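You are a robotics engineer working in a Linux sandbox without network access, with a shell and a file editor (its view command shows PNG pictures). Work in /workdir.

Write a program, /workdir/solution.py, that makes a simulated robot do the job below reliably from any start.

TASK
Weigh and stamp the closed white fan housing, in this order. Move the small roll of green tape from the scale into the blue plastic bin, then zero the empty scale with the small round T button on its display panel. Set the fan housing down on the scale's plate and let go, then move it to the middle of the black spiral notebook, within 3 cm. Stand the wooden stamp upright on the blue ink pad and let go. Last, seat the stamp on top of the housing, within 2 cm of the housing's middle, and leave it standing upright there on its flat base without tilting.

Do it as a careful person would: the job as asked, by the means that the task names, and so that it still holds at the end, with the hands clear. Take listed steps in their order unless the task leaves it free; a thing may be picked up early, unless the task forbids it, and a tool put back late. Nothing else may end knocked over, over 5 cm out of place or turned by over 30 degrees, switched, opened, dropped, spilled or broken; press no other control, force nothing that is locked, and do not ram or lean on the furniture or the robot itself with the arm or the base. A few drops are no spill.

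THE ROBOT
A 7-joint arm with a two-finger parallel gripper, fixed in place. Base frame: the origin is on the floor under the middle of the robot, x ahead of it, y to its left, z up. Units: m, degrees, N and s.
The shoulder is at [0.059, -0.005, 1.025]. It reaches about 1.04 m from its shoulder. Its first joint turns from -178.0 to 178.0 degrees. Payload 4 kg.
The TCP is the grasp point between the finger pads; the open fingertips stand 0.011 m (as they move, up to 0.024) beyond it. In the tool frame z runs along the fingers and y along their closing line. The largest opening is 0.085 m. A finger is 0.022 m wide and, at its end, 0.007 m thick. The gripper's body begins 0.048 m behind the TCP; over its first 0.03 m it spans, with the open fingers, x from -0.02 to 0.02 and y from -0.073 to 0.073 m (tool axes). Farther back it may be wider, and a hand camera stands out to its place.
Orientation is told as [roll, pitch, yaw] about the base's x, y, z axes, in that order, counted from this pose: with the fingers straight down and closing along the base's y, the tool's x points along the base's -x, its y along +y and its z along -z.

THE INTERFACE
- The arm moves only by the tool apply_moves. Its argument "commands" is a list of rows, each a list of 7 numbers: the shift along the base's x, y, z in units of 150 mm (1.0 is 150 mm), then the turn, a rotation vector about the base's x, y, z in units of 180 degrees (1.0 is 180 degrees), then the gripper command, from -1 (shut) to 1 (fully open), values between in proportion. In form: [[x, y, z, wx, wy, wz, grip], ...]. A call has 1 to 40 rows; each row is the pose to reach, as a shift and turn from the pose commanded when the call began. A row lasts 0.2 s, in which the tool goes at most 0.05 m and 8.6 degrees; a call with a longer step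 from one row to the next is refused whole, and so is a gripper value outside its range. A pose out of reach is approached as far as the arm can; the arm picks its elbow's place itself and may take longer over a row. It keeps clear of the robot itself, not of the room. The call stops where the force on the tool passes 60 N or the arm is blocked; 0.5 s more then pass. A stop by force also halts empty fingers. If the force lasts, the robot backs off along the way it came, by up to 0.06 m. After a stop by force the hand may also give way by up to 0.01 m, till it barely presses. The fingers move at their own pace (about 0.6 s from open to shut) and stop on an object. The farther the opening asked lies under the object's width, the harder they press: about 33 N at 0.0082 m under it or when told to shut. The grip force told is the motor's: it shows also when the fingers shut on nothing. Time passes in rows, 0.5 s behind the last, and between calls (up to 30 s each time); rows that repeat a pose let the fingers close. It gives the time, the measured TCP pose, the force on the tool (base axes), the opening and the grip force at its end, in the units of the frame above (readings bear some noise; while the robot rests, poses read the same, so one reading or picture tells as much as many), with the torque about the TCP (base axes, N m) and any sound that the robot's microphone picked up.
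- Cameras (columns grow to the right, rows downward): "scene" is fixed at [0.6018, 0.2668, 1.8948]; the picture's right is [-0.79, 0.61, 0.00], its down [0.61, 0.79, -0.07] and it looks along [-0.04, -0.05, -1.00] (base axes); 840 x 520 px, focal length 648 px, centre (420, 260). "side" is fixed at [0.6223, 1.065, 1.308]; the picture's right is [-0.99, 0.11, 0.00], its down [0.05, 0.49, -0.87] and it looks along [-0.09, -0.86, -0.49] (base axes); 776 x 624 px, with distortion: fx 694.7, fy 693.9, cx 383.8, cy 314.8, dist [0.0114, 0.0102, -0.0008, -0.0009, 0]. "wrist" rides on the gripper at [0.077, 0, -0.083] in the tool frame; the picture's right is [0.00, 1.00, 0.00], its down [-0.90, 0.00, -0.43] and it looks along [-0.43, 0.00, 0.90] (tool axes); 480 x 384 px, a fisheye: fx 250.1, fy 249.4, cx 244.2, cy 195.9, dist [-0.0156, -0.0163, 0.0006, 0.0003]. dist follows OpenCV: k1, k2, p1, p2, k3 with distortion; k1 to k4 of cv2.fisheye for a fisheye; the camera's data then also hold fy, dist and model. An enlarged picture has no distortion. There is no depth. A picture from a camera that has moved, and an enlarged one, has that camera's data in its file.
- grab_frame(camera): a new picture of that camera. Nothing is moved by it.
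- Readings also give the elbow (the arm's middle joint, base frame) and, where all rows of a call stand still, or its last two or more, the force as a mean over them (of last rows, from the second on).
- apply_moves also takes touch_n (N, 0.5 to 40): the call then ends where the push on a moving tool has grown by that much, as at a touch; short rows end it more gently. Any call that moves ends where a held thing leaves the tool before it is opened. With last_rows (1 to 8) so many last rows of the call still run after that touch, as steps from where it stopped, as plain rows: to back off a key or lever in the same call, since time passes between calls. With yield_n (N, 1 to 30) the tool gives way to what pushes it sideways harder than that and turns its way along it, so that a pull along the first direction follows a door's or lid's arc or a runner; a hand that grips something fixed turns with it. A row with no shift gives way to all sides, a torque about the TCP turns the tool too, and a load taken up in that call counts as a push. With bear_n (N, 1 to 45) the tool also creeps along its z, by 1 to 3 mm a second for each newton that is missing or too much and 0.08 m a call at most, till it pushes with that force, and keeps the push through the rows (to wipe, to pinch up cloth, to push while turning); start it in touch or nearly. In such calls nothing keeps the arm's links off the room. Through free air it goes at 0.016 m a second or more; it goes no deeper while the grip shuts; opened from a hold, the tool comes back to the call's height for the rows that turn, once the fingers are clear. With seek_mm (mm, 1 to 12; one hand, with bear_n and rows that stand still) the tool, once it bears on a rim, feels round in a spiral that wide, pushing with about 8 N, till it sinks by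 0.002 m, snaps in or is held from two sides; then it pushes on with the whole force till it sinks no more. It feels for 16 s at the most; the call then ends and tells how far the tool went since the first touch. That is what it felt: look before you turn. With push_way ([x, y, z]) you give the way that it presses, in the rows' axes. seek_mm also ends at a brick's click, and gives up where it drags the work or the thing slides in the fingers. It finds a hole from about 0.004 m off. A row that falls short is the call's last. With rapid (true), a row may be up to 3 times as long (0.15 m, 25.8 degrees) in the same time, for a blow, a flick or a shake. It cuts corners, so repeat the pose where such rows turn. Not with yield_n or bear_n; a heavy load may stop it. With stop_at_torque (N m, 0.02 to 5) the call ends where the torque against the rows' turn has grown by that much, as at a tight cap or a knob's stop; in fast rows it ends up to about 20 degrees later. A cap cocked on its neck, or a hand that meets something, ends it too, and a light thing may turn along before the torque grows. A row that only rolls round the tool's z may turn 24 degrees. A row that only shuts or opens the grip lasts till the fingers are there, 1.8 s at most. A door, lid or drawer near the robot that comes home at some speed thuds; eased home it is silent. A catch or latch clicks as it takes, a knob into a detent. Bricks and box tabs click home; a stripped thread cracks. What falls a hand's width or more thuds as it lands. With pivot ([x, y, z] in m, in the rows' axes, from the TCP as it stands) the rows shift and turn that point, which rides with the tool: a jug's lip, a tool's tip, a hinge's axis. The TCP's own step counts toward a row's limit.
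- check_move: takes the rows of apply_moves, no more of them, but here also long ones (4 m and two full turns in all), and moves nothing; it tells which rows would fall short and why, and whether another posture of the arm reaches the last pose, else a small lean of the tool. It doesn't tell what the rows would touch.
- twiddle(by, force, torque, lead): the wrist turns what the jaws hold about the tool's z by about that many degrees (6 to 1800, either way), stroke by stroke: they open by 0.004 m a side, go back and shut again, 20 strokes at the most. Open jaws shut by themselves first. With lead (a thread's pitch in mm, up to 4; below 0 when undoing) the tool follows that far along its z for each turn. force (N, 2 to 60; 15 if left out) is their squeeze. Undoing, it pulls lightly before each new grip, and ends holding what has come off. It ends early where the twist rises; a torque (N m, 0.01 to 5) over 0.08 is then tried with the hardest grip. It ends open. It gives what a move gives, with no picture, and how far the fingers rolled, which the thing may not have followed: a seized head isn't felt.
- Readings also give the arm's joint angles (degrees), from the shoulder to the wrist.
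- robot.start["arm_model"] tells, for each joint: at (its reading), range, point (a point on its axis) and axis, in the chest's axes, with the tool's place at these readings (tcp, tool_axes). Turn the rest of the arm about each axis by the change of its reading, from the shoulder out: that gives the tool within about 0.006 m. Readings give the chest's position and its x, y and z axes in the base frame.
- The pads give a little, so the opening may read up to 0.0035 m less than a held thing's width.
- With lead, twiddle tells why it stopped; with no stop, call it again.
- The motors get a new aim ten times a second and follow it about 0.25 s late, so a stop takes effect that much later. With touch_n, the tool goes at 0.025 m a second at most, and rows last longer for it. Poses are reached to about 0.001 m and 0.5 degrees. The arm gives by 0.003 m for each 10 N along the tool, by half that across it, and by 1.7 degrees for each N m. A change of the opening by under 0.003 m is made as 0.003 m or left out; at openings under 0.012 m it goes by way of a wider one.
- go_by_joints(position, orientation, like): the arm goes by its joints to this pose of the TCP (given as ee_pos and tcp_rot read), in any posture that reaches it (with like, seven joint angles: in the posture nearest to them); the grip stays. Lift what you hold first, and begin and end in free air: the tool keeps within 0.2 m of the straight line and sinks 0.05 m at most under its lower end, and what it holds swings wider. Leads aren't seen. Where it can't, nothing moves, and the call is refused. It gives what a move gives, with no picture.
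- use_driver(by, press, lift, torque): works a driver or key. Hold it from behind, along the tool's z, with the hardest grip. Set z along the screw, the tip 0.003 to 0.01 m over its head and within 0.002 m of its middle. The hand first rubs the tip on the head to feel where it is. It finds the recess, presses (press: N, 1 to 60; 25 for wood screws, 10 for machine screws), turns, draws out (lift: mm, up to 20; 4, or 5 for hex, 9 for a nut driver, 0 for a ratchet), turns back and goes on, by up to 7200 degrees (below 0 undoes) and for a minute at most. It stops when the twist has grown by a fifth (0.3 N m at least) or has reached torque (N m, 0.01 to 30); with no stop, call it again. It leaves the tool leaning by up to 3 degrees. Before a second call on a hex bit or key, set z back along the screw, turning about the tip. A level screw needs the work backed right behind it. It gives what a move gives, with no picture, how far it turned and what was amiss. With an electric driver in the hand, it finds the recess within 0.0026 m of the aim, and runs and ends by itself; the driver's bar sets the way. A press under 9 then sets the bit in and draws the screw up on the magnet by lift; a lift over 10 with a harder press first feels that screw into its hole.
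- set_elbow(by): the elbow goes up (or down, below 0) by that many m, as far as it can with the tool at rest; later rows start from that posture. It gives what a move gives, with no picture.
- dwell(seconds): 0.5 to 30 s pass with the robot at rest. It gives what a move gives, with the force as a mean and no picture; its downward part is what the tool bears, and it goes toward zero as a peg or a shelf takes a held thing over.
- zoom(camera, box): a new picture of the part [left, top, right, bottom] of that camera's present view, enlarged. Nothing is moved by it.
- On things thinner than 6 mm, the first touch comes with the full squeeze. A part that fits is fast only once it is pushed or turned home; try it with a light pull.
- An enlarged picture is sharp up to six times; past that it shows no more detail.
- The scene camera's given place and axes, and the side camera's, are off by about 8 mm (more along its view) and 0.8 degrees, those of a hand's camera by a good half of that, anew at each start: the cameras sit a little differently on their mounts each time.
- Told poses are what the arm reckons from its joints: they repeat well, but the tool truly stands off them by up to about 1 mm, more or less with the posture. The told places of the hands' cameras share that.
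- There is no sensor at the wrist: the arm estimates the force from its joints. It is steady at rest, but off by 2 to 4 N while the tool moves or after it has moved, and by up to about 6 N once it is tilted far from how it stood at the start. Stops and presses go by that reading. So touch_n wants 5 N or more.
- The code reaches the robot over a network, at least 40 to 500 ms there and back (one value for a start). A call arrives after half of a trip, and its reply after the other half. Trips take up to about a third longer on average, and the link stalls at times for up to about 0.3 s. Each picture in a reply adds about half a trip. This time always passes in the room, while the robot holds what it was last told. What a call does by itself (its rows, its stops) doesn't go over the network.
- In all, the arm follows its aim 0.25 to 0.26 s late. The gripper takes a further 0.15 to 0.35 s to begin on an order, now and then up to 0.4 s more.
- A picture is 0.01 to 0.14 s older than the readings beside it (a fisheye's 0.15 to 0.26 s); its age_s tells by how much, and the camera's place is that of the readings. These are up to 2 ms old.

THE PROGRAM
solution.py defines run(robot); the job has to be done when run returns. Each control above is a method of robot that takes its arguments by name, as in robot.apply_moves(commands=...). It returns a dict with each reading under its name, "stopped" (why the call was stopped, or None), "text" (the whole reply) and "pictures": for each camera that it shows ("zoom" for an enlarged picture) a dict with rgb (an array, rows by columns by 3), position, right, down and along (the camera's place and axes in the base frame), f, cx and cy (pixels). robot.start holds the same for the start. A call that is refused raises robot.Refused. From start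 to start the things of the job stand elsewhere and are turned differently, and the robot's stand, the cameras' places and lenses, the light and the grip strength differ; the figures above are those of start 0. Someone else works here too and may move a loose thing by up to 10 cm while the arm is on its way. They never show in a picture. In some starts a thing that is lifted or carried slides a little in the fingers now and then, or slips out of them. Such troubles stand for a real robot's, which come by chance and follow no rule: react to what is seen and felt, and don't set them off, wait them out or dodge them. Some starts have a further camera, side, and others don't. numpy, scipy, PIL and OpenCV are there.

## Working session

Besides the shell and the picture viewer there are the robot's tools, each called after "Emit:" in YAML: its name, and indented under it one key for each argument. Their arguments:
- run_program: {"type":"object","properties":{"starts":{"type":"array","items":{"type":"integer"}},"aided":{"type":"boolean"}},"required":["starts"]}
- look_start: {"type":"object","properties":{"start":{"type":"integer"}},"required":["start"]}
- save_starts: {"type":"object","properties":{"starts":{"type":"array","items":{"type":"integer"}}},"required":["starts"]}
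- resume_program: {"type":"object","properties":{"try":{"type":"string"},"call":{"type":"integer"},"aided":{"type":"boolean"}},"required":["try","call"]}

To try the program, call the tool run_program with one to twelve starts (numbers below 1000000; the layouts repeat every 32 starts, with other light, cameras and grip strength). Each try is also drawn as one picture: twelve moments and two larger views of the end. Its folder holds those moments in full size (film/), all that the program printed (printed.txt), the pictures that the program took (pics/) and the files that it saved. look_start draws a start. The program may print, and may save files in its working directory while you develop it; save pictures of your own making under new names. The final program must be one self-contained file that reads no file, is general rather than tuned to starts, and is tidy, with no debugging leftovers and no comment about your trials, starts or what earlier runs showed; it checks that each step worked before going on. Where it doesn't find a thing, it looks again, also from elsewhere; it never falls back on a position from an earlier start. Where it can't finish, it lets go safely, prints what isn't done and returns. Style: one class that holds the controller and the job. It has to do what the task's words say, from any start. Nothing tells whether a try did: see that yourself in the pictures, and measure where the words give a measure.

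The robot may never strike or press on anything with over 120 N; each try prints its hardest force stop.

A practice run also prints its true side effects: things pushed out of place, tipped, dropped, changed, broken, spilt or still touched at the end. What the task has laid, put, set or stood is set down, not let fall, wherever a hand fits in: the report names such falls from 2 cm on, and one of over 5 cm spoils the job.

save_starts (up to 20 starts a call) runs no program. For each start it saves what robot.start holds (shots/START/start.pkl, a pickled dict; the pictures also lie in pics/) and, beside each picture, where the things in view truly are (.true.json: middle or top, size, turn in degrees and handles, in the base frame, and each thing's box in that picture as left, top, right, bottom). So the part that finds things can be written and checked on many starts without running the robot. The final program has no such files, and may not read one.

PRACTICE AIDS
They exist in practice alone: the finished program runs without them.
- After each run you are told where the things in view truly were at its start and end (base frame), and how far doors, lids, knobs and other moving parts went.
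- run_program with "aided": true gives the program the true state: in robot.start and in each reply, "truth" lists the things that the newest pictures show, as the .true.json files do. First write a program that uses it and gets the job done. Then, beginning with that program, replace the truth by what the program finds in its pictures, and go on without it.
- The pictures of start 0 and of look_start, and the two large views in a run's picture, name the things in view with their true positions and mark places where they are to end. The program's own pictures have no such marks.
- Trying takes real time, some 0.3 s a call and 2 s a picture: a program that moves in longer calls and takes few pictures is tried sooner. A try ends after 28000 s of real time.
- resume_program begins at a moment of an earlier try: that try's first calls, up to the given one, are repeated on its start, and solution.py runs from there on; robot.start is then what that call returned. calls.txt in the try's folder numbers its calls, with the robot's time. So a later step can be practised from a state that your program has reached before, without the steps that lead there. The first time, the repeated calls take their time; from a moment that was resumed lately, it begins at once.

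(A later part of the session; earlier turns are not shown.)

Emit:
run_program:
  starts: [115,118,119,123,125,126]
  aided: true

```text
start 115: the program ran to its end; ended at 283 s after 103 calls; force stops 0; side effects: shell belt tipped; shell belt was dropped, not set down; closed fan housing was let fall 10 cm into its place; picture: runs/020_start115/film.png
truly, at the start (base frame, m): insulating tape middle [0.529, 0.529, 0.787], turned -45.0 degrees; parts bin middle [0.371, 0.643, 0.793], turned 40.0 degrees; bench scale tare button middle [0.494, 0.416, 0.779], slid to -0.0 (shut 0.0, open 0.002); closed fan housing middle [0.178, 0.78, 0.773], turned -45.0 degrees; bench scale pan top [0.529, 0.529, 0.778], turned -45.0 degrees; log book middle [0.018, 0.573, 0.766], turned 31.0 degrees; rubber stamp middle [0.209, 0.623, 0.798], turned -45.0 degrees; ink pad top [0.231, 0.47, 0.774], turned -105.0 degrees; bench scale middle [0.516, 0.516, 0.769], turned -45.0 degrees; packing carton front flap middle [0.787, 0.32, 0.896], turned to 105.0 degrees (shut 0.0, open 130.0); ink pad middle [0.266, 0.461, 0.768], turned -105.0 degrees; packing carton left flap middle [0.772, 0.487, 0.893], turned to 100.0 degrees (shut 0.0, open 130.0)
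truly, at the end (base frame, m): insulating tape middle [0.367, 0.65, 0.773], turned -46.0 degrees; parts bin middle [0.371, 0.643, 0.793], turned 40.0 degrees; bench scale tare button middle [0.494, 0.416, 0.779], slid to -0.0 (shut 0.0, open 0.002); closed fan housing middle [0.415, 0.413, 0.773], turned -54.0 degrees; bench scale pan top [0.529, 0.529, 0.778], turned -45.0 degrees; log book middle [0.018, 0.573, 0.766], turned 31.0 degrees; rubber stamp middle [0.209, 0.623, 0.798], turned -45.0 degrees; ink pad top [0.231, 0.47, 0.774], turned -105.0 degrees; ink pad middle [0.266, 0.461, 0.768], turned -105.0 degrees
truly, parts that move: bench scale tare button slides from 0 (shut) to 2 (open) mm: -0 at the start, -0 to 2 on the way, -0 at the end; packing carton front flap turns from 0 (shut) to 130 (open) degrees: 105 at the start, 105 to 105 on the way, 105 at the end; packing carton left flap turns from 0 (shut) to 130 (open) degrees: 100 at the start, 100 to 100 on the way, 100 at the end; emergency stop slides from 0 (shut) to 5 (open) mm: 0 at the start, 0 to 0 on the way, 0 at the end; reset button slides from 0 (shut) to 4 (open) mm: -0 at the start, -0 to -0 on the way, -0 at the end; speed dial turns from -50 (shut) to 50 (open) degrees: 0 at the start, 0 to 0 on the way, 0 at the end; stop button slides from 0 (shut) to 4 (open) mm: -0 at the start, -0 to -0 on the way, -0 at the end; start button slides from 0 (shut) to 4 (open) mm: -0 at the start, -0 to -0 on the way, -0 at the end
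The housing slipped out of the fingers.
The housing slipped out of the fingers.
Stopped: the housing was not found. Not done: move the housing to the notebook; stand the stamp on the ink pad; seat the stamp on the housing.

start 118: the program ran to its end; ended at 500 s after 212 calls; force stops 0; side effects: none; picture: runs/020_start118/film.png
truly, at the start (base frame, m): insulating tape middle [0.564, 0.494, 0.787], turned -45.0 degrees; parts bin middle [0.343, 0.614, 0.793], turned -156.0 degrees; bench scale tare button middle [0.529, 0.381, 0.779], slid to -0.0 (shut 0.0, open 0.002); closed fan housing middle [0.14, 0.739, 0.773], turned -45.0 degrees; bench scale pan top [0.564, 0.494, 0.778], turned -45.0 degrees; log book middle [0.014, 0.597, 0.766], turned -150.0 degrees; rubber stamp middle [0.213, 0.426, 0.798], turned -45.0 degrees; ink pad top [0.396, 0.33, 0.774], turned 129.0 degrees; ink pad middle [0.368, 0.307, 0.768], turned 129.0 degrees; bench scale middle [0.551, 0.481, 0.769], turned -45.0 degrees
truly, at the end (base frame, m): insulating tape middle [0.337, 0.629, 0.773], turned -44.0 degrees; parts bin middle [0.343, 0.614, 0.793], turned -156.0 degrees; bench scale tare button middle [0.529, 0.381, 0.779], slid to -0.0 (shut 0.0, open 0.002); closed fan housing middle [0.013, 0.596, 0.786], turned -61.0 degrees; bench scale pan top [0.564, 0.494, 0.778], turned -45.0 degrees; log book middle [0.014, 0.597, 0.766], turned -150.0 degrees; rubber stamp middle [0.019, 0.592, 0.837], turned 119.0 degrees; ink pad top [0.396, 0.33, 0.774], turned 129.0 degrees; fan wheel middle [0.052, 0.538, 0.785], turned to -0.2 degrees (shut 0.0, open 360.0); battery lead middle [0.078, 0.872, 0.762]; lot card middle [-0.177, 0.813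, 0.761], turned -45.0 degrees; green-ringed battery plug middle [0.14, 0.887, 0.762], turned -8.0 degrees; white-ringed battery plug middle [0.033, 0.924, 0.762], turned 65.0 degrees; battery lead middle [0.003, 0.926, 0.762]
truly, parts that move: bench scale tare button slides from 0 (shut) to 2 (open) mm: -0 at the start, -0 to 2 on the way, -0 at the end; speed dial turns from -50 (shut) to 50 (open) degrees: 0 at the start, 0 to 0 on the way, 0 at the end; reset button slides from 0 (shut) to 4 (open) mm: -0 at the start, -0 to -0 on the way, -0 at the end; emergency stop slides from 0 (shut) to 5 (open) mm: 0 at the start, 0 to 0 on the way, 0 at the end; packing carton left flap turns from 0 (shut) to 130 (open) degrees: 100 at the start, 100 to 100 on the way, 100 at the end; stop button slides from 0 (shut) to 4 (open) mm: -0 at the start, -0 to -0 on the way, -0 at the end; start button slides from 0 (shut) to 4 (open) mm: -0 at the start, -0 to -0 on the way, -0 at the end; fan wheel turns from 0 (shut) to 360 (open) degrees: 0 at the start, -0.2 to 1.7 on the way, -0.2 at the end
The housing slipped out of the fingers.
The housing slipped out of the fingers.
The stamp slipped out of the fingers.
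The stamp slipped out of the fingers.
The job is done.

start 119: the program ran to its end; ended at 689 s after 274 calls; force stops 0; side effects: none; picture: runs/020_start119/film.png
truly, at the start (base frame, m): insulating tape middle [0.698, 0.05, 0.787], turned -90.0 degrees; parts bin middle [0.731, 0.282, 0.793], turned 83.0 degrees; bench scale tare button middle [0.594, -0.005, 0.779], slid to -0.0 (shut 0.0, open 0.002); closed fan housing middle [0.61, 0.465, 0.773], turned -90.0 degrees; bench scale pan top [0.698, 0.05, 0.778], turned -90.0 degrees; log book middle [0.424, 0.58, 0.766], turned -146.0 degrees; rubber stamp middle [0.399, 0.212, 0.798], turned -90.0 degrees; ink pad top [0.413, 0.045, 0.774], turned -16.0 degrees; fan wheel middle [0.616, 0.396, 0.772], turned to 0.0 degrees (shut 0.0, open 360.0); ink pad middle [0.423, 0.08, 0.768], turned -16.0 degrees; bench scale middle [0.68, 0.05, 0.769], turned -90.0 degrees
truly, at the end (base frame, m): insulating tape middle [0.748, 0.281, 0.773], turned -35.0 degrees; parts bin middle [0.731, 0.282, 0.793], turned 83.0 degrees; bench scale tare button middle [0.594, -0.005, 0.779], slid to -0.0 (shut 0.0, open 0.002); closed fan housing middle [0.423, 0.579, 0.786], turned -71.0 degrees; bench scale pan top [0.698, 0.05, 0.778], turned -90.0 degrees; log book middle [0.424, 0.58, 0.766], turned -146.0 degrees; rubber stamp middle [0.43, 0.576, 0.837], turned -68.0 degrees; ink pad top [0.413, 0.045, 0.774], turned -16.0 degrees; fan wheel middle [0.45, 0.515, 0.785], turned to 7.1 degrees (shut 0.0, open 360.0); battery lead middle [0.622, 0.662, 0.762]; lot card middle [0.4, 0.8, 0.761], turned -90.0 degrees; green-ringed battery plug middle [0.677, 0.628, 0.762], turned -53.0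 degrees; battery lead middle [0.607, 0.753, 0.762]; white-ringed battery plug middle [0.627, 0.73, 0.762], turned 20.0 degrees; green-ringed battery middle [0.735, 0.68, 0.769], turned -177.0 degrees; battery lead middle [0.611, 0.849, 0.762]
truly, parts that move: bench scale tare button slides from 0 (shut) to 2 (open) mm: -0 at the start, -0 to 2 on the way, -0 at the end; fan wheel turns from 0 (shut) to 360 (open) degrees: 0 at the start, -1.3 to 8.8 on the way, 7.1 at the end; speed dial turns from -50 (shut) to 50 (open) degrees: 0 at the start, 0 to 0 on the way, 0 at the end; reset button slides from 0 (shut) to 4 (open) mm: -0 at the start, -0 to -0 on the way, -0 at the end; emergency stop slides from 0 (shut) to 5 (open) mm: 0 at the start, 0 to 0 on the way, 0 at the end; packing carton left flap turns from 0 (shut) to 130 (open) degrees: 100 at the start, 100 to 100 on the way, 100 at the end; stop button slides from 0 (shut) to 4 (open) mm: -0 at the start, -0 to -0 on the way, -0 at the end; start button slides from 0 (shut) to 4 (open) mm: -0 at the start, -0 to -0 on the way, -0 at the end
The housing slipped out of the fingers.
The housing slipped out of the fingers.
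The housing slipped out of the fingers.
The stamp slipped out of the fingers.
The stamp slipped out of the fingers.
The stamp slipped out of the fingers.
The job is done.

start 123: the program ran to its end; ended at 364 s after 183 calls; force stops 0; side effects: none; picture: runs/020_start123/film.png
truly, at the start (base frame, m): insulating tape middle [0.529, 0.6, 0.787], turned -45.0 degrees; parts bin middle [0.378, 0.819, 0.793], turned 172.0 degrees; bench scale tare button middle [0.494, 0.487, 0.779], slid to -0.0 (shut 0.0, open 0.002); closed fan housing middle [0.148, 0.825, 0.773], turned -45.0 degrees; bench scale pan top [0.529, 0.6, 0.778], turned -45.0 degrees; log book middle [0.069, 0.615, 0.766], turned 121.0 degrees; rubber stamp middle [0.356, 0.536, 0.798], turned -45.0 degrees; ink pad top [0.309, 0.375, 0.774], turned 172.0 degrees; ink pad middle [0.304, 0.34, 0.768], turned 172.0 degrees
truly, at the end (base frame, m): insulating tape middle [0.366, 0.818, 0.773], turned -40.0 degrees; parts bin middle [0.378, 0.819, 0.793], turned 172.0 degrees; bench scale tare button middle [0.494, 0.487, 0.779], slid to -0.0 (shut 0.0, open 0.002); closed fan housing middle [0.068, 0.618, 0.786], turned -149.0 degrees; bench scale pan top [0.529, 0.6, 0.778], turned -45.0 degrees; log book middle [0.069, 0.615, 0.766], turned 121.0 degrees; rubber stamp middle [0.063, 0.611, 0.837], turned -149.0 degrees; ink pad top [0.308, 0.375, 0.774], turned 173.0 degrees; fan wheel middle [0.011, 0.578, 0.785], turned to -1.9 degrees (shut 0.0, open 360.0); ink pad middle [0.303, 0.34, 0.768], turned 173.0 degrees; battery lead middle [0.042, 0.978, 0.762]
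truly, parts that move: bench scale tare button slides from 0 (shut) to 2 (open) mm: -0 at the start, -0 to 2 on the way, -0 at the end; packing carton left flap turns from 0 (shut) to 130 (open) degrees: 100 at the start, 100 to 100 on the way, 100 at the end; emergency stop slides from 0 (shut) to 5 (open) mm: 0 at the start, 0 to 0 on the way, 0 at the end; reset button slides from 0 (shut) to 4 (open) mm: -0 at the start, -0 to -0 on the way, -0 at the end; speed dial turns from -50 (shut) to 50 (open) degrees: 0 at the start, 0 to 0 on the way, 0 at the end; stop button slides from 0 (shut) to 4 (open) mm: -0 at the start, -0 to -0 on the way, -0 at the end; start button slides from 0 (shut) to 4 (open) mm: -0 at the start, -0 to -0 on the way, -0 at the end; fan wheel turns from 0 (shut) to 360 (open) degrees: 0 at the start, -2 to 0 on the way, -1.9 at the end
The housing slipped out of the fingers.
The housing slipped out of the fingers.
The stamp slipped out of the fingers.
The stamp slipped out of the fingers.
The job is done.

start 125: the program ran to its end; ended at 517 s after 227 calls; force stops 0; side effects: none; picture: runs/020_start125/film.png
truly, at the start (base frame, m): insulating tape middle [0.698, 0.05, 0.787], turned -90.0 degrees; parts bin middle [0.808, 0.256, 0.793], turned -114.0 degrees; bench scale tare button middle [0.594, -0.005, 0.779], slid to -0.0 (shut 0.0, open 0.002); closed fan housing middle [0.568, 0.327, 0.773], turned -90.0 degrees; bench scale pan top [0.698, 0.05, 0.778], turned -90.0 degrees; log book middle [0.379, 0.444, 0.766], turned -7.0 degrees; rubber stamp middle [0.464, 0.241, 0.798], turned -90.0 degrees; ink pad top [0.333, 0.099, 0.774], turned -91.0 degrees; ink pad middle [0.369, 0.099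, 0.768], turned -91.0 degrees; fan wheel middle [0.573, 0.258, 0.772], turned to 0.0 degrees (shut 0.0, open 360.0)
truly, at the end (base frame, m): insulating tape middle [0.79, 0.261, 0.773], turned -53.0 degrees; parts bin middle [0.808, 0.256, 0.793], turned -114.0 degrees; bench scale tare button middle [0.597, -0.007, 0.779], slid to -0.0 (shut 0.0, open 0.002); closed fan housing middle [0.38, 0.443, 0.786], turned -97.0 degrees; bench scale pan top [0.701, 0.048, 0.778], turned -90.0 degrees; log book middle [0.379, 0.444, 0.766], turned -7.0 degrees; rubber stamp middle [0.382, 0.436, 0.837], turned -97.0 degrees; ink pad top [0.333, 0.099, 0.774], turned -91.0 degrees; fan wheel middle [0.376, 0.373, 0.785], turned to -5.4 degrees (shut 0.0, open 360.0); ink pad middle [0.369, 0.099, 0.768], turned -91.0 degrees; battery lead middle [0.622, 0.662, 0.762]; lot card middle [0.4, 0.8, 0.761], turned -90.0 degrees
truly, parts that move: bench scale tare button slides from 0 (shut) to 2 (open) mm: -0 at the start, -0 to 2 on the way, -0 at the end; fan wheel turns from 0 (shut) to 360 (open) degrees: 0 at the start, -5.4 to 0 on the way, -5.4 at the end; reset button slides from 0 (shut) to 4 (open) mm: -0 at the start, -0 to -0 on the way, -0 at the end; speed dial turns from -50 (shut) to 50 (open) degrees: 0 at the start, 0 to 0 on the way, 0 at the end; packing carton left flap turns from 0 (shut) to 130 (open) degrees: 100 at the start, 100 to 100 on the way, 100 at the end; emergency stop slides from 0 (shut) to 5 (open) mm: 0 at the start, 0 to 0 on the way, 0 at the end; stop button slides from 0 (shut) to 4 (open) mm: -0 at the start, -0 to -0 on the way, -0 at the end; start button slides from 0 (shut) to 4 (open) mm: -0 at the start, -0 to -0 on the way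, -0 at the end
The housing slipped out of the fingers.
The housing slipped out of the fingers.
The housing slipped out of the fingers.
The stamp slipped out of the fingers.
The stamp slipped out of the fingers.
The job is done.

start 126: the program ran to its end; ended at 360 s after 155 calls; force stops 0; side effects: stamp tipped; stamp on the floor; stamp was dropped, not set down; picture: runs/020_start126/film.png
truly, at the start (base frame, m): insulating tape middle [0.564, 0.494, 0.787], turned -45.0 degrees; parts bin middle [0.331, 0.495, 0.793], turned 139.0 degrees; bench scale tare button middle [0.529, 0.381, 0.779], slid to -0.0 (shut 0.0, open 0.002); closed fan housing middle [0.225, 0.807, 0.773], turned -45.0 degrees; bench scale pan top [0.564, 0.494, 0.778], turned -45.0 degrees; log book middle [0.03, 0.576, 0.766], turned -57.0 degrees; rubber stamp middle [0.233, 0.284, 0.798], turned -45.0 degrees; ink pad top [0.378, 0.207, 0.774], turned -25.0 degrees; ink pad middle [0.394, 0.24, 0.768], turned -25.0 degrees
truly, at the end (base frame, m): insulating tape middle [0.343, 0.509, 0.773], turned 11.0 degrees; parts bin middle [0.331, 0.495, 0.793], turned 139.0 degrees; bench scale tare button middle [0.529, 0.381, 0.779], slid to -0.0 (shut 0.0, open 0.002); closed fan housing middle [0.03, 0.576, 0.786], turned -132.0 degrees; bench scale pan top [0.564, 0.494, 0.778], turned -45.0 degrees; log book middle [0.03, 0.576, 0.766], turned -57.0 degrees; rubber stamp middle [0.924, -0.163, 0.015], turned 70.0 degrees; ink pad top [0.378, 0.207, 0.774], turned -25.0 degrees; fan wheel middle [-0.012, 0.521, 0.785], turned to -18.1 degrees (shut 0.0, open 360.0)
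truly, parts that move: bench scale tare button slides from 0 (shut) to 2 (open) mm: -0 at the start, -0 to 2 on the way, -0 at the end; packing carton left flap turns from 0 (shut) to 130 (open) degrees: 100 at the start, 100 to 100 on the way, 100 at the end; reset button slides from 0 (shut) to 4 (open) mm: -0 at the start, -0 to -0 on the way, -0 at the end; emergency stop slides from 0 (shut) to 5 (open) mm: 0 at the start, 0 to 0 on the way, 0 at the end; speed dial turns from -50 (shut) to 50 (open) degrees: 0 at the start, 0 to 0 on the way, 0 at the end; stop button slides from 0 (shut) to 4 (open) mm: -0 at the start, -0 to -0 on the way, -0 at the end; start button slides from 0 (shut) to 4 (open) mm: -0 at the start, -0 to -0 on the way, -0 at the end; main switch turns from 0 (shut) to 90 (open) degrees: 0 at the start, 0 to 0 on the way, 0 at the end
The housing slipped out of the fingers.
The housing slipped out of the fingers.
The housing slipped out of the fingers.
The stamp slipped out of the fingers.
Stopped: the stamp was not found. Not done: stand the stamp on the ink pad; seat the stamp on the housing.
```

```bash
cd /workdir && ls && wc -l src/*.py && cat dev/build.sh
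```

```text
__pycache__
dev
pics
runs
shots
solution.py
src
start0
  238 src/a_geom.py
  383 src/b_vision.py
  620 src/c_job.py
   45 src/z_aided.py
   71 src/z_dev.py
   15 src/z_drop.py
   22 src/z_rdrop.py
 1394 total
#!/bin/sh
cd /workdir; cat src/a_geom.py src/b_vision.py src/c_job.py $1 > solution.py; python -m py_compile solution.py
```

```bash
cd /workdir && cat src/c_job.py
```

```text
# ----------------------------------------------------------------------------------------- the job

class StampingJob:
    """The controller and the job."""

    def __init__(self, robot):
        self.robot = robot
        self.bench = BENCH_HEIGHT
        self.correction = {"wrist": np.eye(4), "scene": np.eye(4)}
        self.overview, self.bench_mask = None, 0
        self.where = {}
        self.obstacles = np.empty((0, 3))
        self.blocked = []
        self.grip = WIDEST
        self.held = self.in_hand = self.taken_at = None
        self.clicked = False
        self.note(robot.start)
        model = robot.start["arm_model"]
        joints = np.array(model["point"]) + robot.start["chest position"]
        self.shoulder = np.array([*joints[0, :2], joints[1, 2]])
        self.upper_arm, self.forearm = np.linalg.norm(joints[[3, 5]] - joints[[1, 3]], axis=1)
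        self.reach = self.upper_arm + self.forearm
        self.hand_length = np.linalg.norm(np.subtract(model["tcp"], model["point"][5]))

    # Moving

    def note(self, reply):
        """Take in the readings of a reply, and notice if the held thing is gone."""
        self.reading = reply
        self.pose = frame(reply["ee_pos"])
        self.pose[:3, :3] = Rotation.from_euler("xyz", reply["tcp_rot"], degrees=True).as_matrix() * (-1, 1, -1)
        self.width = reply["width"]
        self.clicked |= "click" in str(reply.get("heard", ""))
        if self.held and (not self.gripping(self.held) or "left the tool" in (reply["stopped"] or "")):
            print(f"The {self.held} slipped out of the fingers.")
            fallen = self.pose @ self.in_hand
            fallen[2, 3] = self.ground(self.held, fallen[None, :3, 3])[0]
            self.where[self.held], self.held = fallen, None

    def gripping(self, name):
        return abs(self.width - OPENING[name][1]) < 0.01

    def azimuth(self, points):
        offset = np.asarray(points)[..., :2] - self.shoulder[:2]
        return np.degrees(np.arctan2(offset[..., 1], offset[..., 0]))

    def wrist(self, poses):
        """Where the wrist joint stands from the shoulder."""
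        return poses[..., :3, 3] - self.hand_length * poses[..., :3, 2] - self.shoulder

    def within_reach(self, pose, margin=0.006):
        """The pose, shifted towards or away from the robot as far as is needed to reach it."""
        wrist = self.wrist(pose)
        out = np.linalg.norm(wrist[:2])
        nearest, farthest = np.sqrt(np.maximum(np.square([FOLDED, self.reach - margin]) - wrist[2] ** 2, 0.15 ** 2))
        return frame((*(wrist[:2] * (np.clip(out, nearest, farthest) / out - 1)), 0)) @ pose

    def waypoints(self, goals):
        """Position, heading and lean of the present pose and of each goal, with the last joint kept off its ends."""
        knots = []
        for pose in [self.pose, *goals]:
            heading, lean = heading_and_lean(pose)
            middle = self.azimuth(pose[:3, 3]) + (0 if knots else self.reading["joint angles"][6])
            knots.append([*pose[:3, 3], middle + wrap(heading - middle), *lean])
        return np.array(knots)

    def poses_at(self, waypoints):
        return [self.within_reach(hand_pose(point[:3], point[3], point[4:])) for point in waypoints]

    def follow(self, poses, **options):
        """Run rows through these poses; tells why the arm stopped short, if it did."""
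        while poses:
            turns = Rotation.from_matrix([pose[:3, :3] @ self.pose[:3, :3].T for pose in poses[:40]])
            turns = turns.as_rotvec() / np.pi
            count = int(np.cumprod(np.linalg.norm(turns, axis=1) < 0.9).sum())
            rows = [[*(pose[:3, 3] - self.pose[:3, 3]) / 0.15, *turn, 2 * self.grip / WIDEST - 1]
                    for pose, turn in zip(poses[:count], turns)]
            self.note(self.robot.apply_moves(commands=np.array(rows).tolist(), **options))
            if self.reading["stopped"]:
                return self.reading["stopped"]
            if apart(self.pose, poses[count - 1]) > 0.008:
                return "it fell short"
            poses = poses[count:]
        return None

    def move(self, *goals, step, **options):
        return self.follow(self.poses_at(course(self.waypoints(goals), step)), **options)

        self.grip = float(np.clip(opening, 0, WIDEST))
        self.follow([self.pose] * 2)

    def over_bench(self, points):
        """Which points lie over the bench, away from its edge and from things that are not of the job."""
        ground = points * (1, 1, 0) + (0, 0, self.bench)
        return lookup(cv2.erode(self.bench_mask, np.ones((19, 19), np.uint8)), project(self.overview, ground)) > 0

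    def near(self, name, points, margin):
        """Which points lie over a thing or within a margin of that."""
        pose = self.where[name]
        if tilt_of(pose) < 1:
            return over(name, pose, points, margin)
        middle = place(pose, (0, 0, SIZE[name][2] / 2))
        return np.linalg.norm(points[..., :2] - middle[:2], axis=-1) < max(SIZE[name]) / 2 + margin

    def clear_heights(self, poses):
        """How high the TCP has to be at each pose for the hand and its load to pass over everything."""
        load = [place(self.in_hand, box_points(self.held))] if self.held else []
        points = place(poses, np.vstack(hand_parts(self.width) + load))
        tops = self.bench + np.where(self.over_bench(points) & bool(load), 0.02, 0.09)
        for name, pose in self.where.items():
            if name != self.held:
                tops = np.maximum(tops, self.near(name, points, 0.03) * place(pose, box_points(name))[:, 2].max())
        if len(self.obstacles):
            near = cKDTree(self.obstacles[:, :2]).query(points[..., :2], distance_upper_bound=0.02)[0] < 1
            tops = np.maximum(tops, near * self.obstacles[:, 2].max())
        return poses[:, 2, 3] + (tops - points[..., 2]).max(axis=1) + 0.025

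    def detour(self, ends):
        """Waypoints that lead the load round the bin, the stamp and strange things, and keep it over the bench."""
        way = ends[1] - ends[0]
        aside = np.array([-way[1], way[0], 0, 0, 0, 0]) / max(np.hypot(*way[:2]), 0.1)
        routes = np.array([[ends[0], *(ends[0] + np.outer(shares, way) + shift * aside + (0, 0, 0, turn, 0, 0)), ends[1]]
                           for shares in combinations((0, 0.2, 0.4, 0.6, 0.8, 1), 2)
                           for shift in np.arange(-0.3, 0.31, 0.03) for turn in range(-90, 91, 30)])
        legs = np.diff(routes, axis=1)
        lengths = np.linalg.norm(legs[..., :2], axis=-1) + abs(legs[..., 3]) / 1500
        passed = routes[:, :-1, None] + legs[:, :, None] * np.linspace(0.05, 0.95, 10)[:, None]
        load = place(self.pose @ self.in_hand, box_points(self.held, 0.03) * (0.8, 0.8, 1))[::2] - ends[0, :3]
        spots = (passed[..., :2] @ (1, 1j))[..., None] \
            + np.exp(1j * np.radians(passed[..., 3:4] - ends[0, 3])) * (load[:, :2] @ (1, 1j))
        points = np.stack([spots.real, spots.imag, np.full(spots.shape, self.bench)], axis=-1)
        unsafe = 2.0 * ~self.over_bench(points)
        for name in {"bin", "stamp"} & set(self.where) - {self.held}:
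            unsafe += 1.0 * self.near(name, points, 0.01) + 0.3 * self.near(name, points, 0.04)
        cost = (lengths * (1 + 20 * np.sqrt(unsafe.mean(axis=-1)).mean(axis=-1))).sum(axis=1)
        best = np.argsort(cost)[:300]
        strain = [self.strain(np.array([hand_pose(point[:3], point[3], point[4:]) for point in route[1:3]])).max()
                  for route in routes[best]]
        return routes[best[np.argmin(cost[best] + 0.05 * np.array(strain))]]

    def travel(self, goal):
        """Go to a pose over the tops of the things; tells whether the hand got there, and with its load."""
        held = self.held
        for extra in (0, 0.06):
            ends = self.waypoints([goal])
            route = np.vstack([ends[0], course(self.detour(ends) if held else ends, 0.02)])
            heights = np.maximum(self.clear_heights(np.array(self.poses_at(route))) + extra, route[:, 2])
            way = np.cumsum(np.linalg.norm(np.diff(route, axis=0, prepend=route[:1]) * (1, 1, 0, 0.002, 0, 0), axis=1))
            route[:, 2] = (heights - 0.6 * np.maximum(abs(way[:, None] - way) - 0.02, 0)).max(axis=1)
            stopped = self.follow(self.poses_at(course(np.vstack([ends[0], route, ends[1]]), 0.03 if held else 0.04)))
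            if not stopped or self.held != held:
                return not stopped and self.held == held
            if not self.reading["stopped"]:
                self.straighten()
        if self.reading["stopped"] and self.held == held:
            raise RuntimeError(f"the arm could not get through ({stopped})")
        return False

    def straighten(self):
        """Raise the hand and turn it straight down, which takes the joints away from their ends."""
        position = raised(self.pose, 0.08)[:3, 3]
        self.move(hand_pose(position, self.azimuth(position)), step=0.02)

    # Seeing

    def view(self, camera):
        """A new picture; from the wrist, without what the hand hides."""
        picture = self.robot.grab_frame(camera=camera)["pictures"][camera]
        view = make_view(picture, self.correction[camera])
        if camera != "wrist":
            return view
        fingers_and_palm = hand_parts(self.width)[:7]
        return without(view, [place(self.pose, part) for part in fingers_and_palm])

    def bodies(self, names):
        """The convex parts of these things, where they now are."""
        return [place(self.pose @ self.in_hand if name == self.held else self.where[name], part)
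                for name in names for part in MODELS[name].parts]

    def supports(self, name):
        """The things that this one may rest on."""
        earlier = list(SEAT)[:list(SIZE).index(name)] if name in OPENING else []
        return [other for other in earlier if other in self.where and other != self.held]

    def top(self, names, points, margin=0.0):
        """The height of the bench, or of what can be stood on of these things, under each point."""
        heights = np.full(points.shape[:-1], self.bench)
        for name in names:
            local = place(np.linalg.inv(self.where[name]), points)[..., :2]
            for part in MODELS[name].parts:
                low, high = part.min(axis=0) - margin, part.max(axis=0) + margin
                on = ((local > low[:2]) & (local < high[:2])).all(axis=-1)
                heights[on] = np.maximum(heights[on], self.where[name][2, 3] + min(part[:, 2].max(), SEAT[name][2]))
        return heights

    def ground(self, name, points):
        """The height of what a thing would rest on at each point."""
        return self.top(self.supports(name), points)

    def settle(self, name, pose):
        """The pose in which a thing comes to rest: with its middle as low as what is under it allows."""
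        for _ in range(2):
            points = place(pose, SKIN[name])
            middle = points.mean(axis=0)
            lifts = np.column_stack([np.ones(len(points)), (points - middle)[:, :2]])
            rise, along_x, along_y = linprog((1, 0, 0), -lifts, points[:, 2] - self.ground(name, points),
                                             bounds=[(None, None), (-0.4, 0.4), (-0.4, 0.4)]).x
            pose = frame(middle + (0, 0, rise), np.degrees((along_y, -along_x, 0))) @ frame(-middle) @ pose
        return pose

    def fits(self, view, name, model, guess, rise):
        """Poses near a guess that suit a view, each with how unlikely it is: level, propped up or rolled."""
        pose = refine(view, model, guess, (0.008, 0.008, rise, 0, 0, 6))
        points, fallen = place(pose, SKIN[name]), tilt_of(pose) > 1
        yield pose, 0.2 * fallen
        if fallen or np.ptp(self.ground(name, points)) > 0.004:
            propped, sight = self.settle(name, pose), view.pose[:3, 3] - points.mean(axis=0)
            propped[:2, 3] += (place(propped, SKIN[name]) - points)[:, 2].mean() * sight[:2] / sight[2]
            yield refine(view, model, propped, (0.008, 0.008, 0.003, 4, 4, 6)), 0.05
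        for roll in (-20, 20) if name == "housing" else ():
            rolled = pose @ frame((0, 0, 0.02), (roll, 0, 0)) @ frame((0, 0, -0.016))
            yield refine(view, model, rolled, (0.008, 0.008, 0.005, 6, 6, 6)), 0.2

    def find(self, view, name, centre, radius, rise=0.0, least=RECOGNISED):
        """The pose of a thing that a view shows near a point, or None; rise is how unsure its height is.

        The pose in which it was last seen is favoured, the more so while a load hides part of the view.
        """
        models, last = [model for key, model in MODELS.items() if key.startswith(name)], self.where.get(name)
        rise = max(rise, 0.005 * (name in OPENING))
        maps = features(view, pixel_size(view, centre))
        positions = lattice(centre, radius, max(0.004, min(SIZE[name][:2]) / 20))
        positions[:, 2] = self.ground(name, positions)
        found = [(least, None)]
        for model in models:
            for guess in search(view, maps, model, positions):
                for pose, doubt in self.fits(view, name, model, guess, rise):
                    if last is not None:
                        alike = round(wrap(yaw_of(last) - yaw_of(pose)) / model.period) * model.period
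                        pose = pose @ frame(turn=(0, 0, alike))
                        doubt -= 0.15 * (apart(pose, last) < 0.035)
                    found.append((likeness(view, maps, model, pose) - doubt, pose))
        if last is not None:
            model = max(models, key=lambda model: model.rest[2, :3] @ last[2, :3])
            pose = refine(view, model, last, (0.003, 0.003, rise, 0, 0, 2), (0.004, 0.003, 0.002, 0.002))
            found.append((likeness(view, maps, model, pose) + (0.35 if self.held else 0.2), pose))
        return max(found, key=lambda entry: entry[0])[1]

    def look(self, name, view=None, **options):
        """Update a thing's pose from the wrist camera; tells whether it was seen."""
        level = self.where[name][2, 3]
        on_top = [other for other in OPENING if other != name and other in self.where and (
            other == self.held or self.where[other][2, 3] > level + 0.008
            and over(name, self.where[name], self.where[other][:3, 3]))]
        view = without(view or self.view("wrist"), self.bodies(on_top), 5)
        pose = self.find(view, name, self.where[name][:3, 3], 0.13, **options)
        if pose is not None:
            self.where[name] = pose
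        return pose is not None

    def survey(self, camera, *names):
        """Look all over the bench for these things and for those not yet seen; gives the names of those found."""
        view, found = self.view(camera), []
        middle = np.array([self.shoulder[0] + 0.45, self.shoulder[1], self.bench])
        for name in [name for name in SIZE if name in names or name not in self.where]:
< truncated lines 269-321 >
...rveyed = dict(self.where)
        self.inspect("scale", rise=0.02)
        error = self.where["scale"][:3, 3] - surveyed.pop("scale", self.where["scale"])[:3, 3]
        error[2] = self.where["scale"][2, 3] - self.bench
        self.bench += error[2]
        self.where.update({name: frame(error) @ pose for name, pose in surveyed.items()})
        self.correction["scene"] = frame(error @ self.overview.pose[:3, :3])

    def map_obstacles(self, name):
        """Find what stands up from the bench beside a thing, with further looks from where something may."""
        self.obstacles = np.empty((0, 3))
        centre = place(self.where[name], (0, 0, SIZE[name][2] / 2))
        centre[2] = self.bench
        if self.ground(name, centre[None])[0] > self.bench:
            return
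        known = self.bodies(self.where)
        views = [self.view("wrist")]
        masks = [bare_bench(views[0], known)]
        axes = self.where[name][:3, 1::-1].T
        across = axes[np.argmin(abs(axes[:, 2]) > 0.5)] * (1, 1, 0)
        for side in (across, -across):
            beside = project(views[0], lattice(centre + 0.045 * side, 0.05, 0.004))
            if lookup(views[0].usable - masks[0], beside).mean() > 0.02:
                for distance in (0.05, 0.1):
                    self.travel(self.viewpoint(centre + distance * side, plumb=True))
                    views.append(self.view("wrist"))
                    masks.append(bare_bench(views[-1], known))
        self.obstacles = standing_up(views, masks, lattice(centre, 0.14, 0.003))

    def track_load(self, view):
        """Update how the held thing sits in the fingers; tells whether it was seen there."""
        model, pivot = MODELS[self.held], frame(self.pose[:3, 3])
        offset = np.linalg.inv(pivot) @ self.pose @ self.in_hand
        turned = SimpleNamespace(parts=[place(offset, part) for part in model.parts],
                                 marks=[place(offset, mark) for mark in model.marks])
        fits = [refine(view, turned, frame(pivot[:3, 3], pitch * self.pose[:3, 1]), (0.003, 0.003, 0.003, 4, 4, 4))
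                for pitch in (0, -10, 10, -20, 20)]
        scores = [support(view, turned, fit)[0] + 0.05 * (fit is fits[0]) for fit in fits]
        fit = fits[np.argmax(scores)]
        if max(scores) > 0.55 and apart(fit, pivot) > 0.003:
            self.in_hand = np.linalg.inv(self.pose) @ fit @ offset
        return max(scores) > 0.4

    # Planning

    def strain(self, poses):
        """How ill each hand pose suits the arm."""
        heading, lean = heading_and_lean(poses)
        twist = abs(wrap(heading - self.azimuth(poses[:, :3, 3])))
        wrist = self.wrist(poses)
        stretch = np.linalg.norm(wrist, axis=1)
        spare = np.minimum(self.reach - stretch, stretch - FOLDED + 0.01)
        out = np.linalg.norm(wrist[:, :2], axis=1)
        fold = (self.forearm ** 2 + stretch ** 2 - self.upper_arm ** 2) / (2 * self.forearm * stretch)
        slope = np.arctan2(wrist[:, 2], out) - np.arccos(fold.clip(-1, 1))
        forearm = np.column_stack([wrist[:, :2] * (np.cos(slope) / out)[:, None], np.sin(slope)])
        bend = np.degrees(np.arccos((forearm * poses[:, :3, 2]).sum(axis=1).clip(-1, 1)))
        return (penalty(twist - 50, 60) + penalty(twist - 120, 3) + penalty(bend - 95, 2)
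                + penalty(0.03 - spare, 0.015) + penalty(0.01 - spare, 0.0005) + penalty(0.24 - out, 0.02)
                + penalty(np.linalg.norm(lean, axis=1), 35))

    def crowding(self, points, but):
        """How near each set of points comes to obstacles and to the things, but for these."""
        gaps = [distance_to(name, pose, points).min(axis=1) for name, pose in self.where.items()
                if name not in but and np.linalg.norm(points[:, 0, :2] - pose[:2, 3], axis=1).min() < 0.45]
        cost = sum(penalty(0.012 - gap, 0.004) for gap in gaps)
        if len(self.obstacles):
            gaps = cKDTree(self.obstacles).query(points, distance_upper_bound=0.02)[0]
            cost += penalty(0.012 - gaps.min(axis=1), 0.004) + penalty(0.005 - gaps, 0.002).sum(axis=1)
        return cost

    def rate(self, name, poses, awkward, opening, below):
        """The costs of hand poses round a thing that is on those below; the least promising are ruled out."""
        cost = awkward + self.strain(poses)
        chosen = np.argsort(cost)[:3000]
        points = place(poses[chosen], np.vstack(hand_parts(opening)))
        sunk = (self.top(below, points, 0.004) + 0.002 - points[..., 2]).max(axis=1)
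        total = np.full(len(cost), np.inf)
        total[chosen] = cost[chosen] + self.crowding(points, {name, *below} - {"bin"}) + penalty(sunk, 0.0003)
        return total

    def beneath(self, name):
        """The things that this one lies on, wholly or in part."""
        points = place(self.where[name], SKIN[name])
        return [other for other in self.supports(name) if self.top([other], points, -0.003).max() > self.bench]

    def plan_setting(self, name, target, grasp):
        """The pose in which a thing, so held, is best set on the target, and its cost."""
        spots, awkward = placements(target)
        spots = self.where[target] @ spots
        below = [target, *self.beneath(target)]
        if target == "bin":
            out = np.radians(self.azimuth(spots[0, :3, 3]))
            tips = [frame((0, 0, 0.031 * np.sin(np.radians(tip))), tip * np.array([np.sin(out), -np.cos(out), 0]))
                    @ frame(turn=(0, 0, turn)) for tip in range(0, 26, 5) for turn in range(0, 360, 10)]
            awkward = (awkward[:, None] + [penalty(tilt_of(tip), 10) for tip in tips]).ravel()
            spots = (np.array([frame(spot[:3, 3]) for spot in spots])[:, None] @ np.array(tips)).reshape(-1, 4, 4)
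        else:
            awkward = awkward + self.crowding(place(spots, box_points(name)), {name, *below})
        cost = self.rate(name, spots @ grasp, awkward, OPENING[name][1] + 0.012, below)
        return spots[cost.argmin()], cost.min()

    def plan_grasp(self, name, target):
        """The hand pose, in the thing's frame, that best suits both taking it and setting it on the target."""
        poses, awkward = grasps(name)
        pose = self.where[name]
        for blocked in self.blocked:
            awkward = awkward + [20 * (apart(hand, blocked) < 0.012) for hand in pose @ poses]
        cost = self.rate(name, pose @ poses, awkward, OPENING[name][0], self.beneath(name))
        best, least, alike = None, np.inf, {}
        for index in np.argsort(cost)[:120]:
            if cost[index] >= least:
                break
            key = tuple(np.round(np.linalg.inv(poses[index])[:3, 2:], 3).ravel()) if name == "tape" else index
            if key not in alike:
                alike[key] = self.plan_setting(name, target, poses[index])[1]
            if cost[index] + alike[key] < least:
                best, least = poses[index], cost[index] + alike[key]
        return best

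    # Handling

    def pick(self, name, target):
        """Take up a thing that has just been inspected; tells whether it is in the hand."""
        self.map_obstacles(name)
        before, grasp = self.where[name], self.plan_grasp(name, target)
        self.grip = OPENING[name][0]
        if not self.travel(backed(before @ grasp, 0.075)):
            self.blocked.append(before @ grasp)
            return False
        stopped = self.move(backed(before @ grasp, 0.045), step=0.005, touch_n=10)
        if not stopped and (not self.look(name) or apart(self.where[name], before) > 0.012):
            return False
        goal = self.where[name] @ grasp
        if stopped or self.move(backed(goal, 0.04), goal, step=0.005, touch_n=8):
            self.blocked.append(goal)
            self.move(backed(self.pose, 0.05), step=0.02)
            return False
        self.set_grip(0)
        if not self.gripping(name):
            self.blocked.append(goal)
            self.withdraw(name)
            return False
        self.held, self.taken_at, self.in_hand = name, self.pose, np.linalg.inv(self.pose) @ self.where[name]
        self.move(backed(self.pose, 0.02), step=0.01)
        return self.held is not None

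    def withdraw(self, name):
        """Open the fingers round a thing and take them away from it."""
        self.set_grip(self.width + 0.012 if name == "tape" else OPENING[name][0])
        back = backed(self.pose, 0.03)
        self.move(back, raised(back, 0.04), step=0.02)

    def lower(self, goal):
        """Lower the held thing until it touches, at about a hand pose; tells whether it touched."""
        return bool(self.move(raised(goal, 0.012), step=0.005, touch_n=7)
                    or self.move(raised(goal, -0.012), step=0.0015, touch_n=5)) and self.held is not None

    def release(self):
        name, self.held = self.held, None
        pose = self.pose @ self.in_hand
        self.where[name] = frame((*pose[:2, 3], self.ground(name, pose[None, :3, 3])[0]), (0, 0, yaw_of(pose)))
        self.withdraw(name)

    def hover(self, spot, target):
        """Hold the load over a spot and look at the target, also from higher up; tells whether it was seen."""
        over_spot = raised(spot, 0.08 if target == "bin" else 0.03)
        for pose in (over_spot @ np.linalg.inv(self.in_hand), self.viewpoint(self.where[target][:3, 3])):
            if not self.travel(pose):
                return False
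            view = self.view("wrist")
            self.track_load(view)
            if self.look(target, view):
                goal = over_spot @ np.linalg.inv(self.in_hand)
                return apart(self.pose, goal) < 0.02 or self.travel(goal)
        return False

    def put(self, name, target):
        """Carry the held thing to the target and set it down; tells whether it was let go there."""
        for _ in range(3):
            before = self.where[target]
            spot = self.plan_setting(name, target, np.linalg.inv(self.in_hand))[0]
            if not self.hover(spot, target):
                break
            if apart(self.where[target], before) < SEAT_TOLERANCE[target] / 2:
                self.where[target] = before
                goal = spot @ np.linalg.inv(self.in_hand)
                if self.lower(goal) and self.pose[2, 3] < goal[2, 3] + 0.009:
                    self.release()
                    return True
            if not self.held:
                break
        self.put_back()
        return False

    def put_back(self):
        """Set the held thing, if any, down where it was taken."""
        if self.held:
            self.blocked.append(self.taken_at)
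            self.travel(raised(self.taken_at, 0.03))
        if self.held:
            self.lower(self.taken_at)
        if self.held:
            self.release()

    def seated(self, name, target):
        """Whether a thing is known to stand upright in its place on the target."""
        offset = place(np.linalg.inv(self.where[target]), self.where[name][:3, 3]) - SEAT[target]
        return np.hypot(*offset[:2]) < SEAT_TOLERANCE[target] and abs(offset[2]) < 0.012 and tilt_of(self.where[name]) < 5

    def confirm(self, name, target):
        """Look at a thing and its target, and tell whether it stands in its place there."""
        self.inspect(name)
        if not self.look(target):
            self.inspect(target)
        return self.seated(name, target)

    def bring(self, name, target):
        """Move a thing onto a target and let go of it, as often as it takes until it is seen to stand there."""
        self.blocked = []
        for _ in range(8):
            self.inspect(target)
            self.survey("scene")
            self.inspect(name)
            if target == "housing" and tilt_of(self.where[name]) > 45:
                self.bring(name, "pad")
            elif self.pick(name, target) and self.put(name, target) and self.confirm(name, target):
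                return
        raise RuntimeError(f"the {name} could not be set on the {target}")

    def tare(self):
        """Press the T button with the shut fingertips, a little deeper each time until it clicks."""
        self.clicked = False
        for _ in range(4):
            self.inspect("scale")
            before = self.where["scale"]
            self.grip = 0
            there = self.travel(raised(self.on_button(), 0.03))
            if not there or not self.look("scale") or apart(self.where["scale"], before) > 0.012:
                continue
            goal = self.on_button()
            self.move(raised(goal, 0.006), step=0.01)
            self.move(raised(goal, -0.008), step=0.001, touch_n=7)
            touch = self.pose
            for depth in (0.003, 0.006, 0.009):
                self.move(raised(touch, -depth), step=0.001)
                if self.clicked:
                    break
            self.move(raised(goal, 0.05), step=0.02)
            if self.clicked:
                return
        raise RuntimeError("the T button did not click")

    def on_button(self):
        """The hand pose in which the shut fingertips rest on the T button."""
        top = place(self.where["scale"], BUTTON)
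        return backed(hand_pose(top, self.azimuth(top)), fingertip(0))

    def stamp_housing(self):
        """Seat the inked stamp on the housing, making sure that this still lies in the middle of the notebook."""
        for _ in range(3):
            if not self.confirm("housing", "notebook"):
                self.bring("housing", "notebook")
            self.bring("stamp", "housing")
            if self.confirm("housing", "notebook"):
                return
            self.bring("stamp", "pad")
        raise RuntimeError("the housing did not stay in the middle of the notebook")

    def work(self):
        steps = {
            "move the tape into the bin": lambda: self.bring("tape", "bin"),
            "zero the scale": self.tare,
            "weigh the housing": lambda: self.bring("housing", "scale"),
            "move the housing to the notebook": lambda: self.bring("housing", "notebook"),
            "stand the stamp on the ink pad": lambda: self.bring("stamp", "pad"),
            "seat the stamp on the housing": self.stamp_housing,
        }
        try:
            self.survey("scene")
            self.calibrate()
            for task in list(steps):
                steps[task]()
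                del steps[task]
            print("The job is done.")
        except (RuntimeError, self.robot.Refused) as trouble:
            print(f"Stopped: {trouble}. Not done: {'; '.join(steps)}.")
            self.stand_down()

    def stand_down(self):
        """Put down what is held, and take the hand out of the way."""
        try:
            self.put_back()
            self.move(raised(self.pose, max(self.bench + 0.2 - self.pose[2, 3], 0)), step=0.02)
        except (RuntimeError, self.robot.Refused) as trouble:
            print(f"The hand could not be cleared: {trouble}.")


def run(robot):
    StampingJob(robot).work()
```

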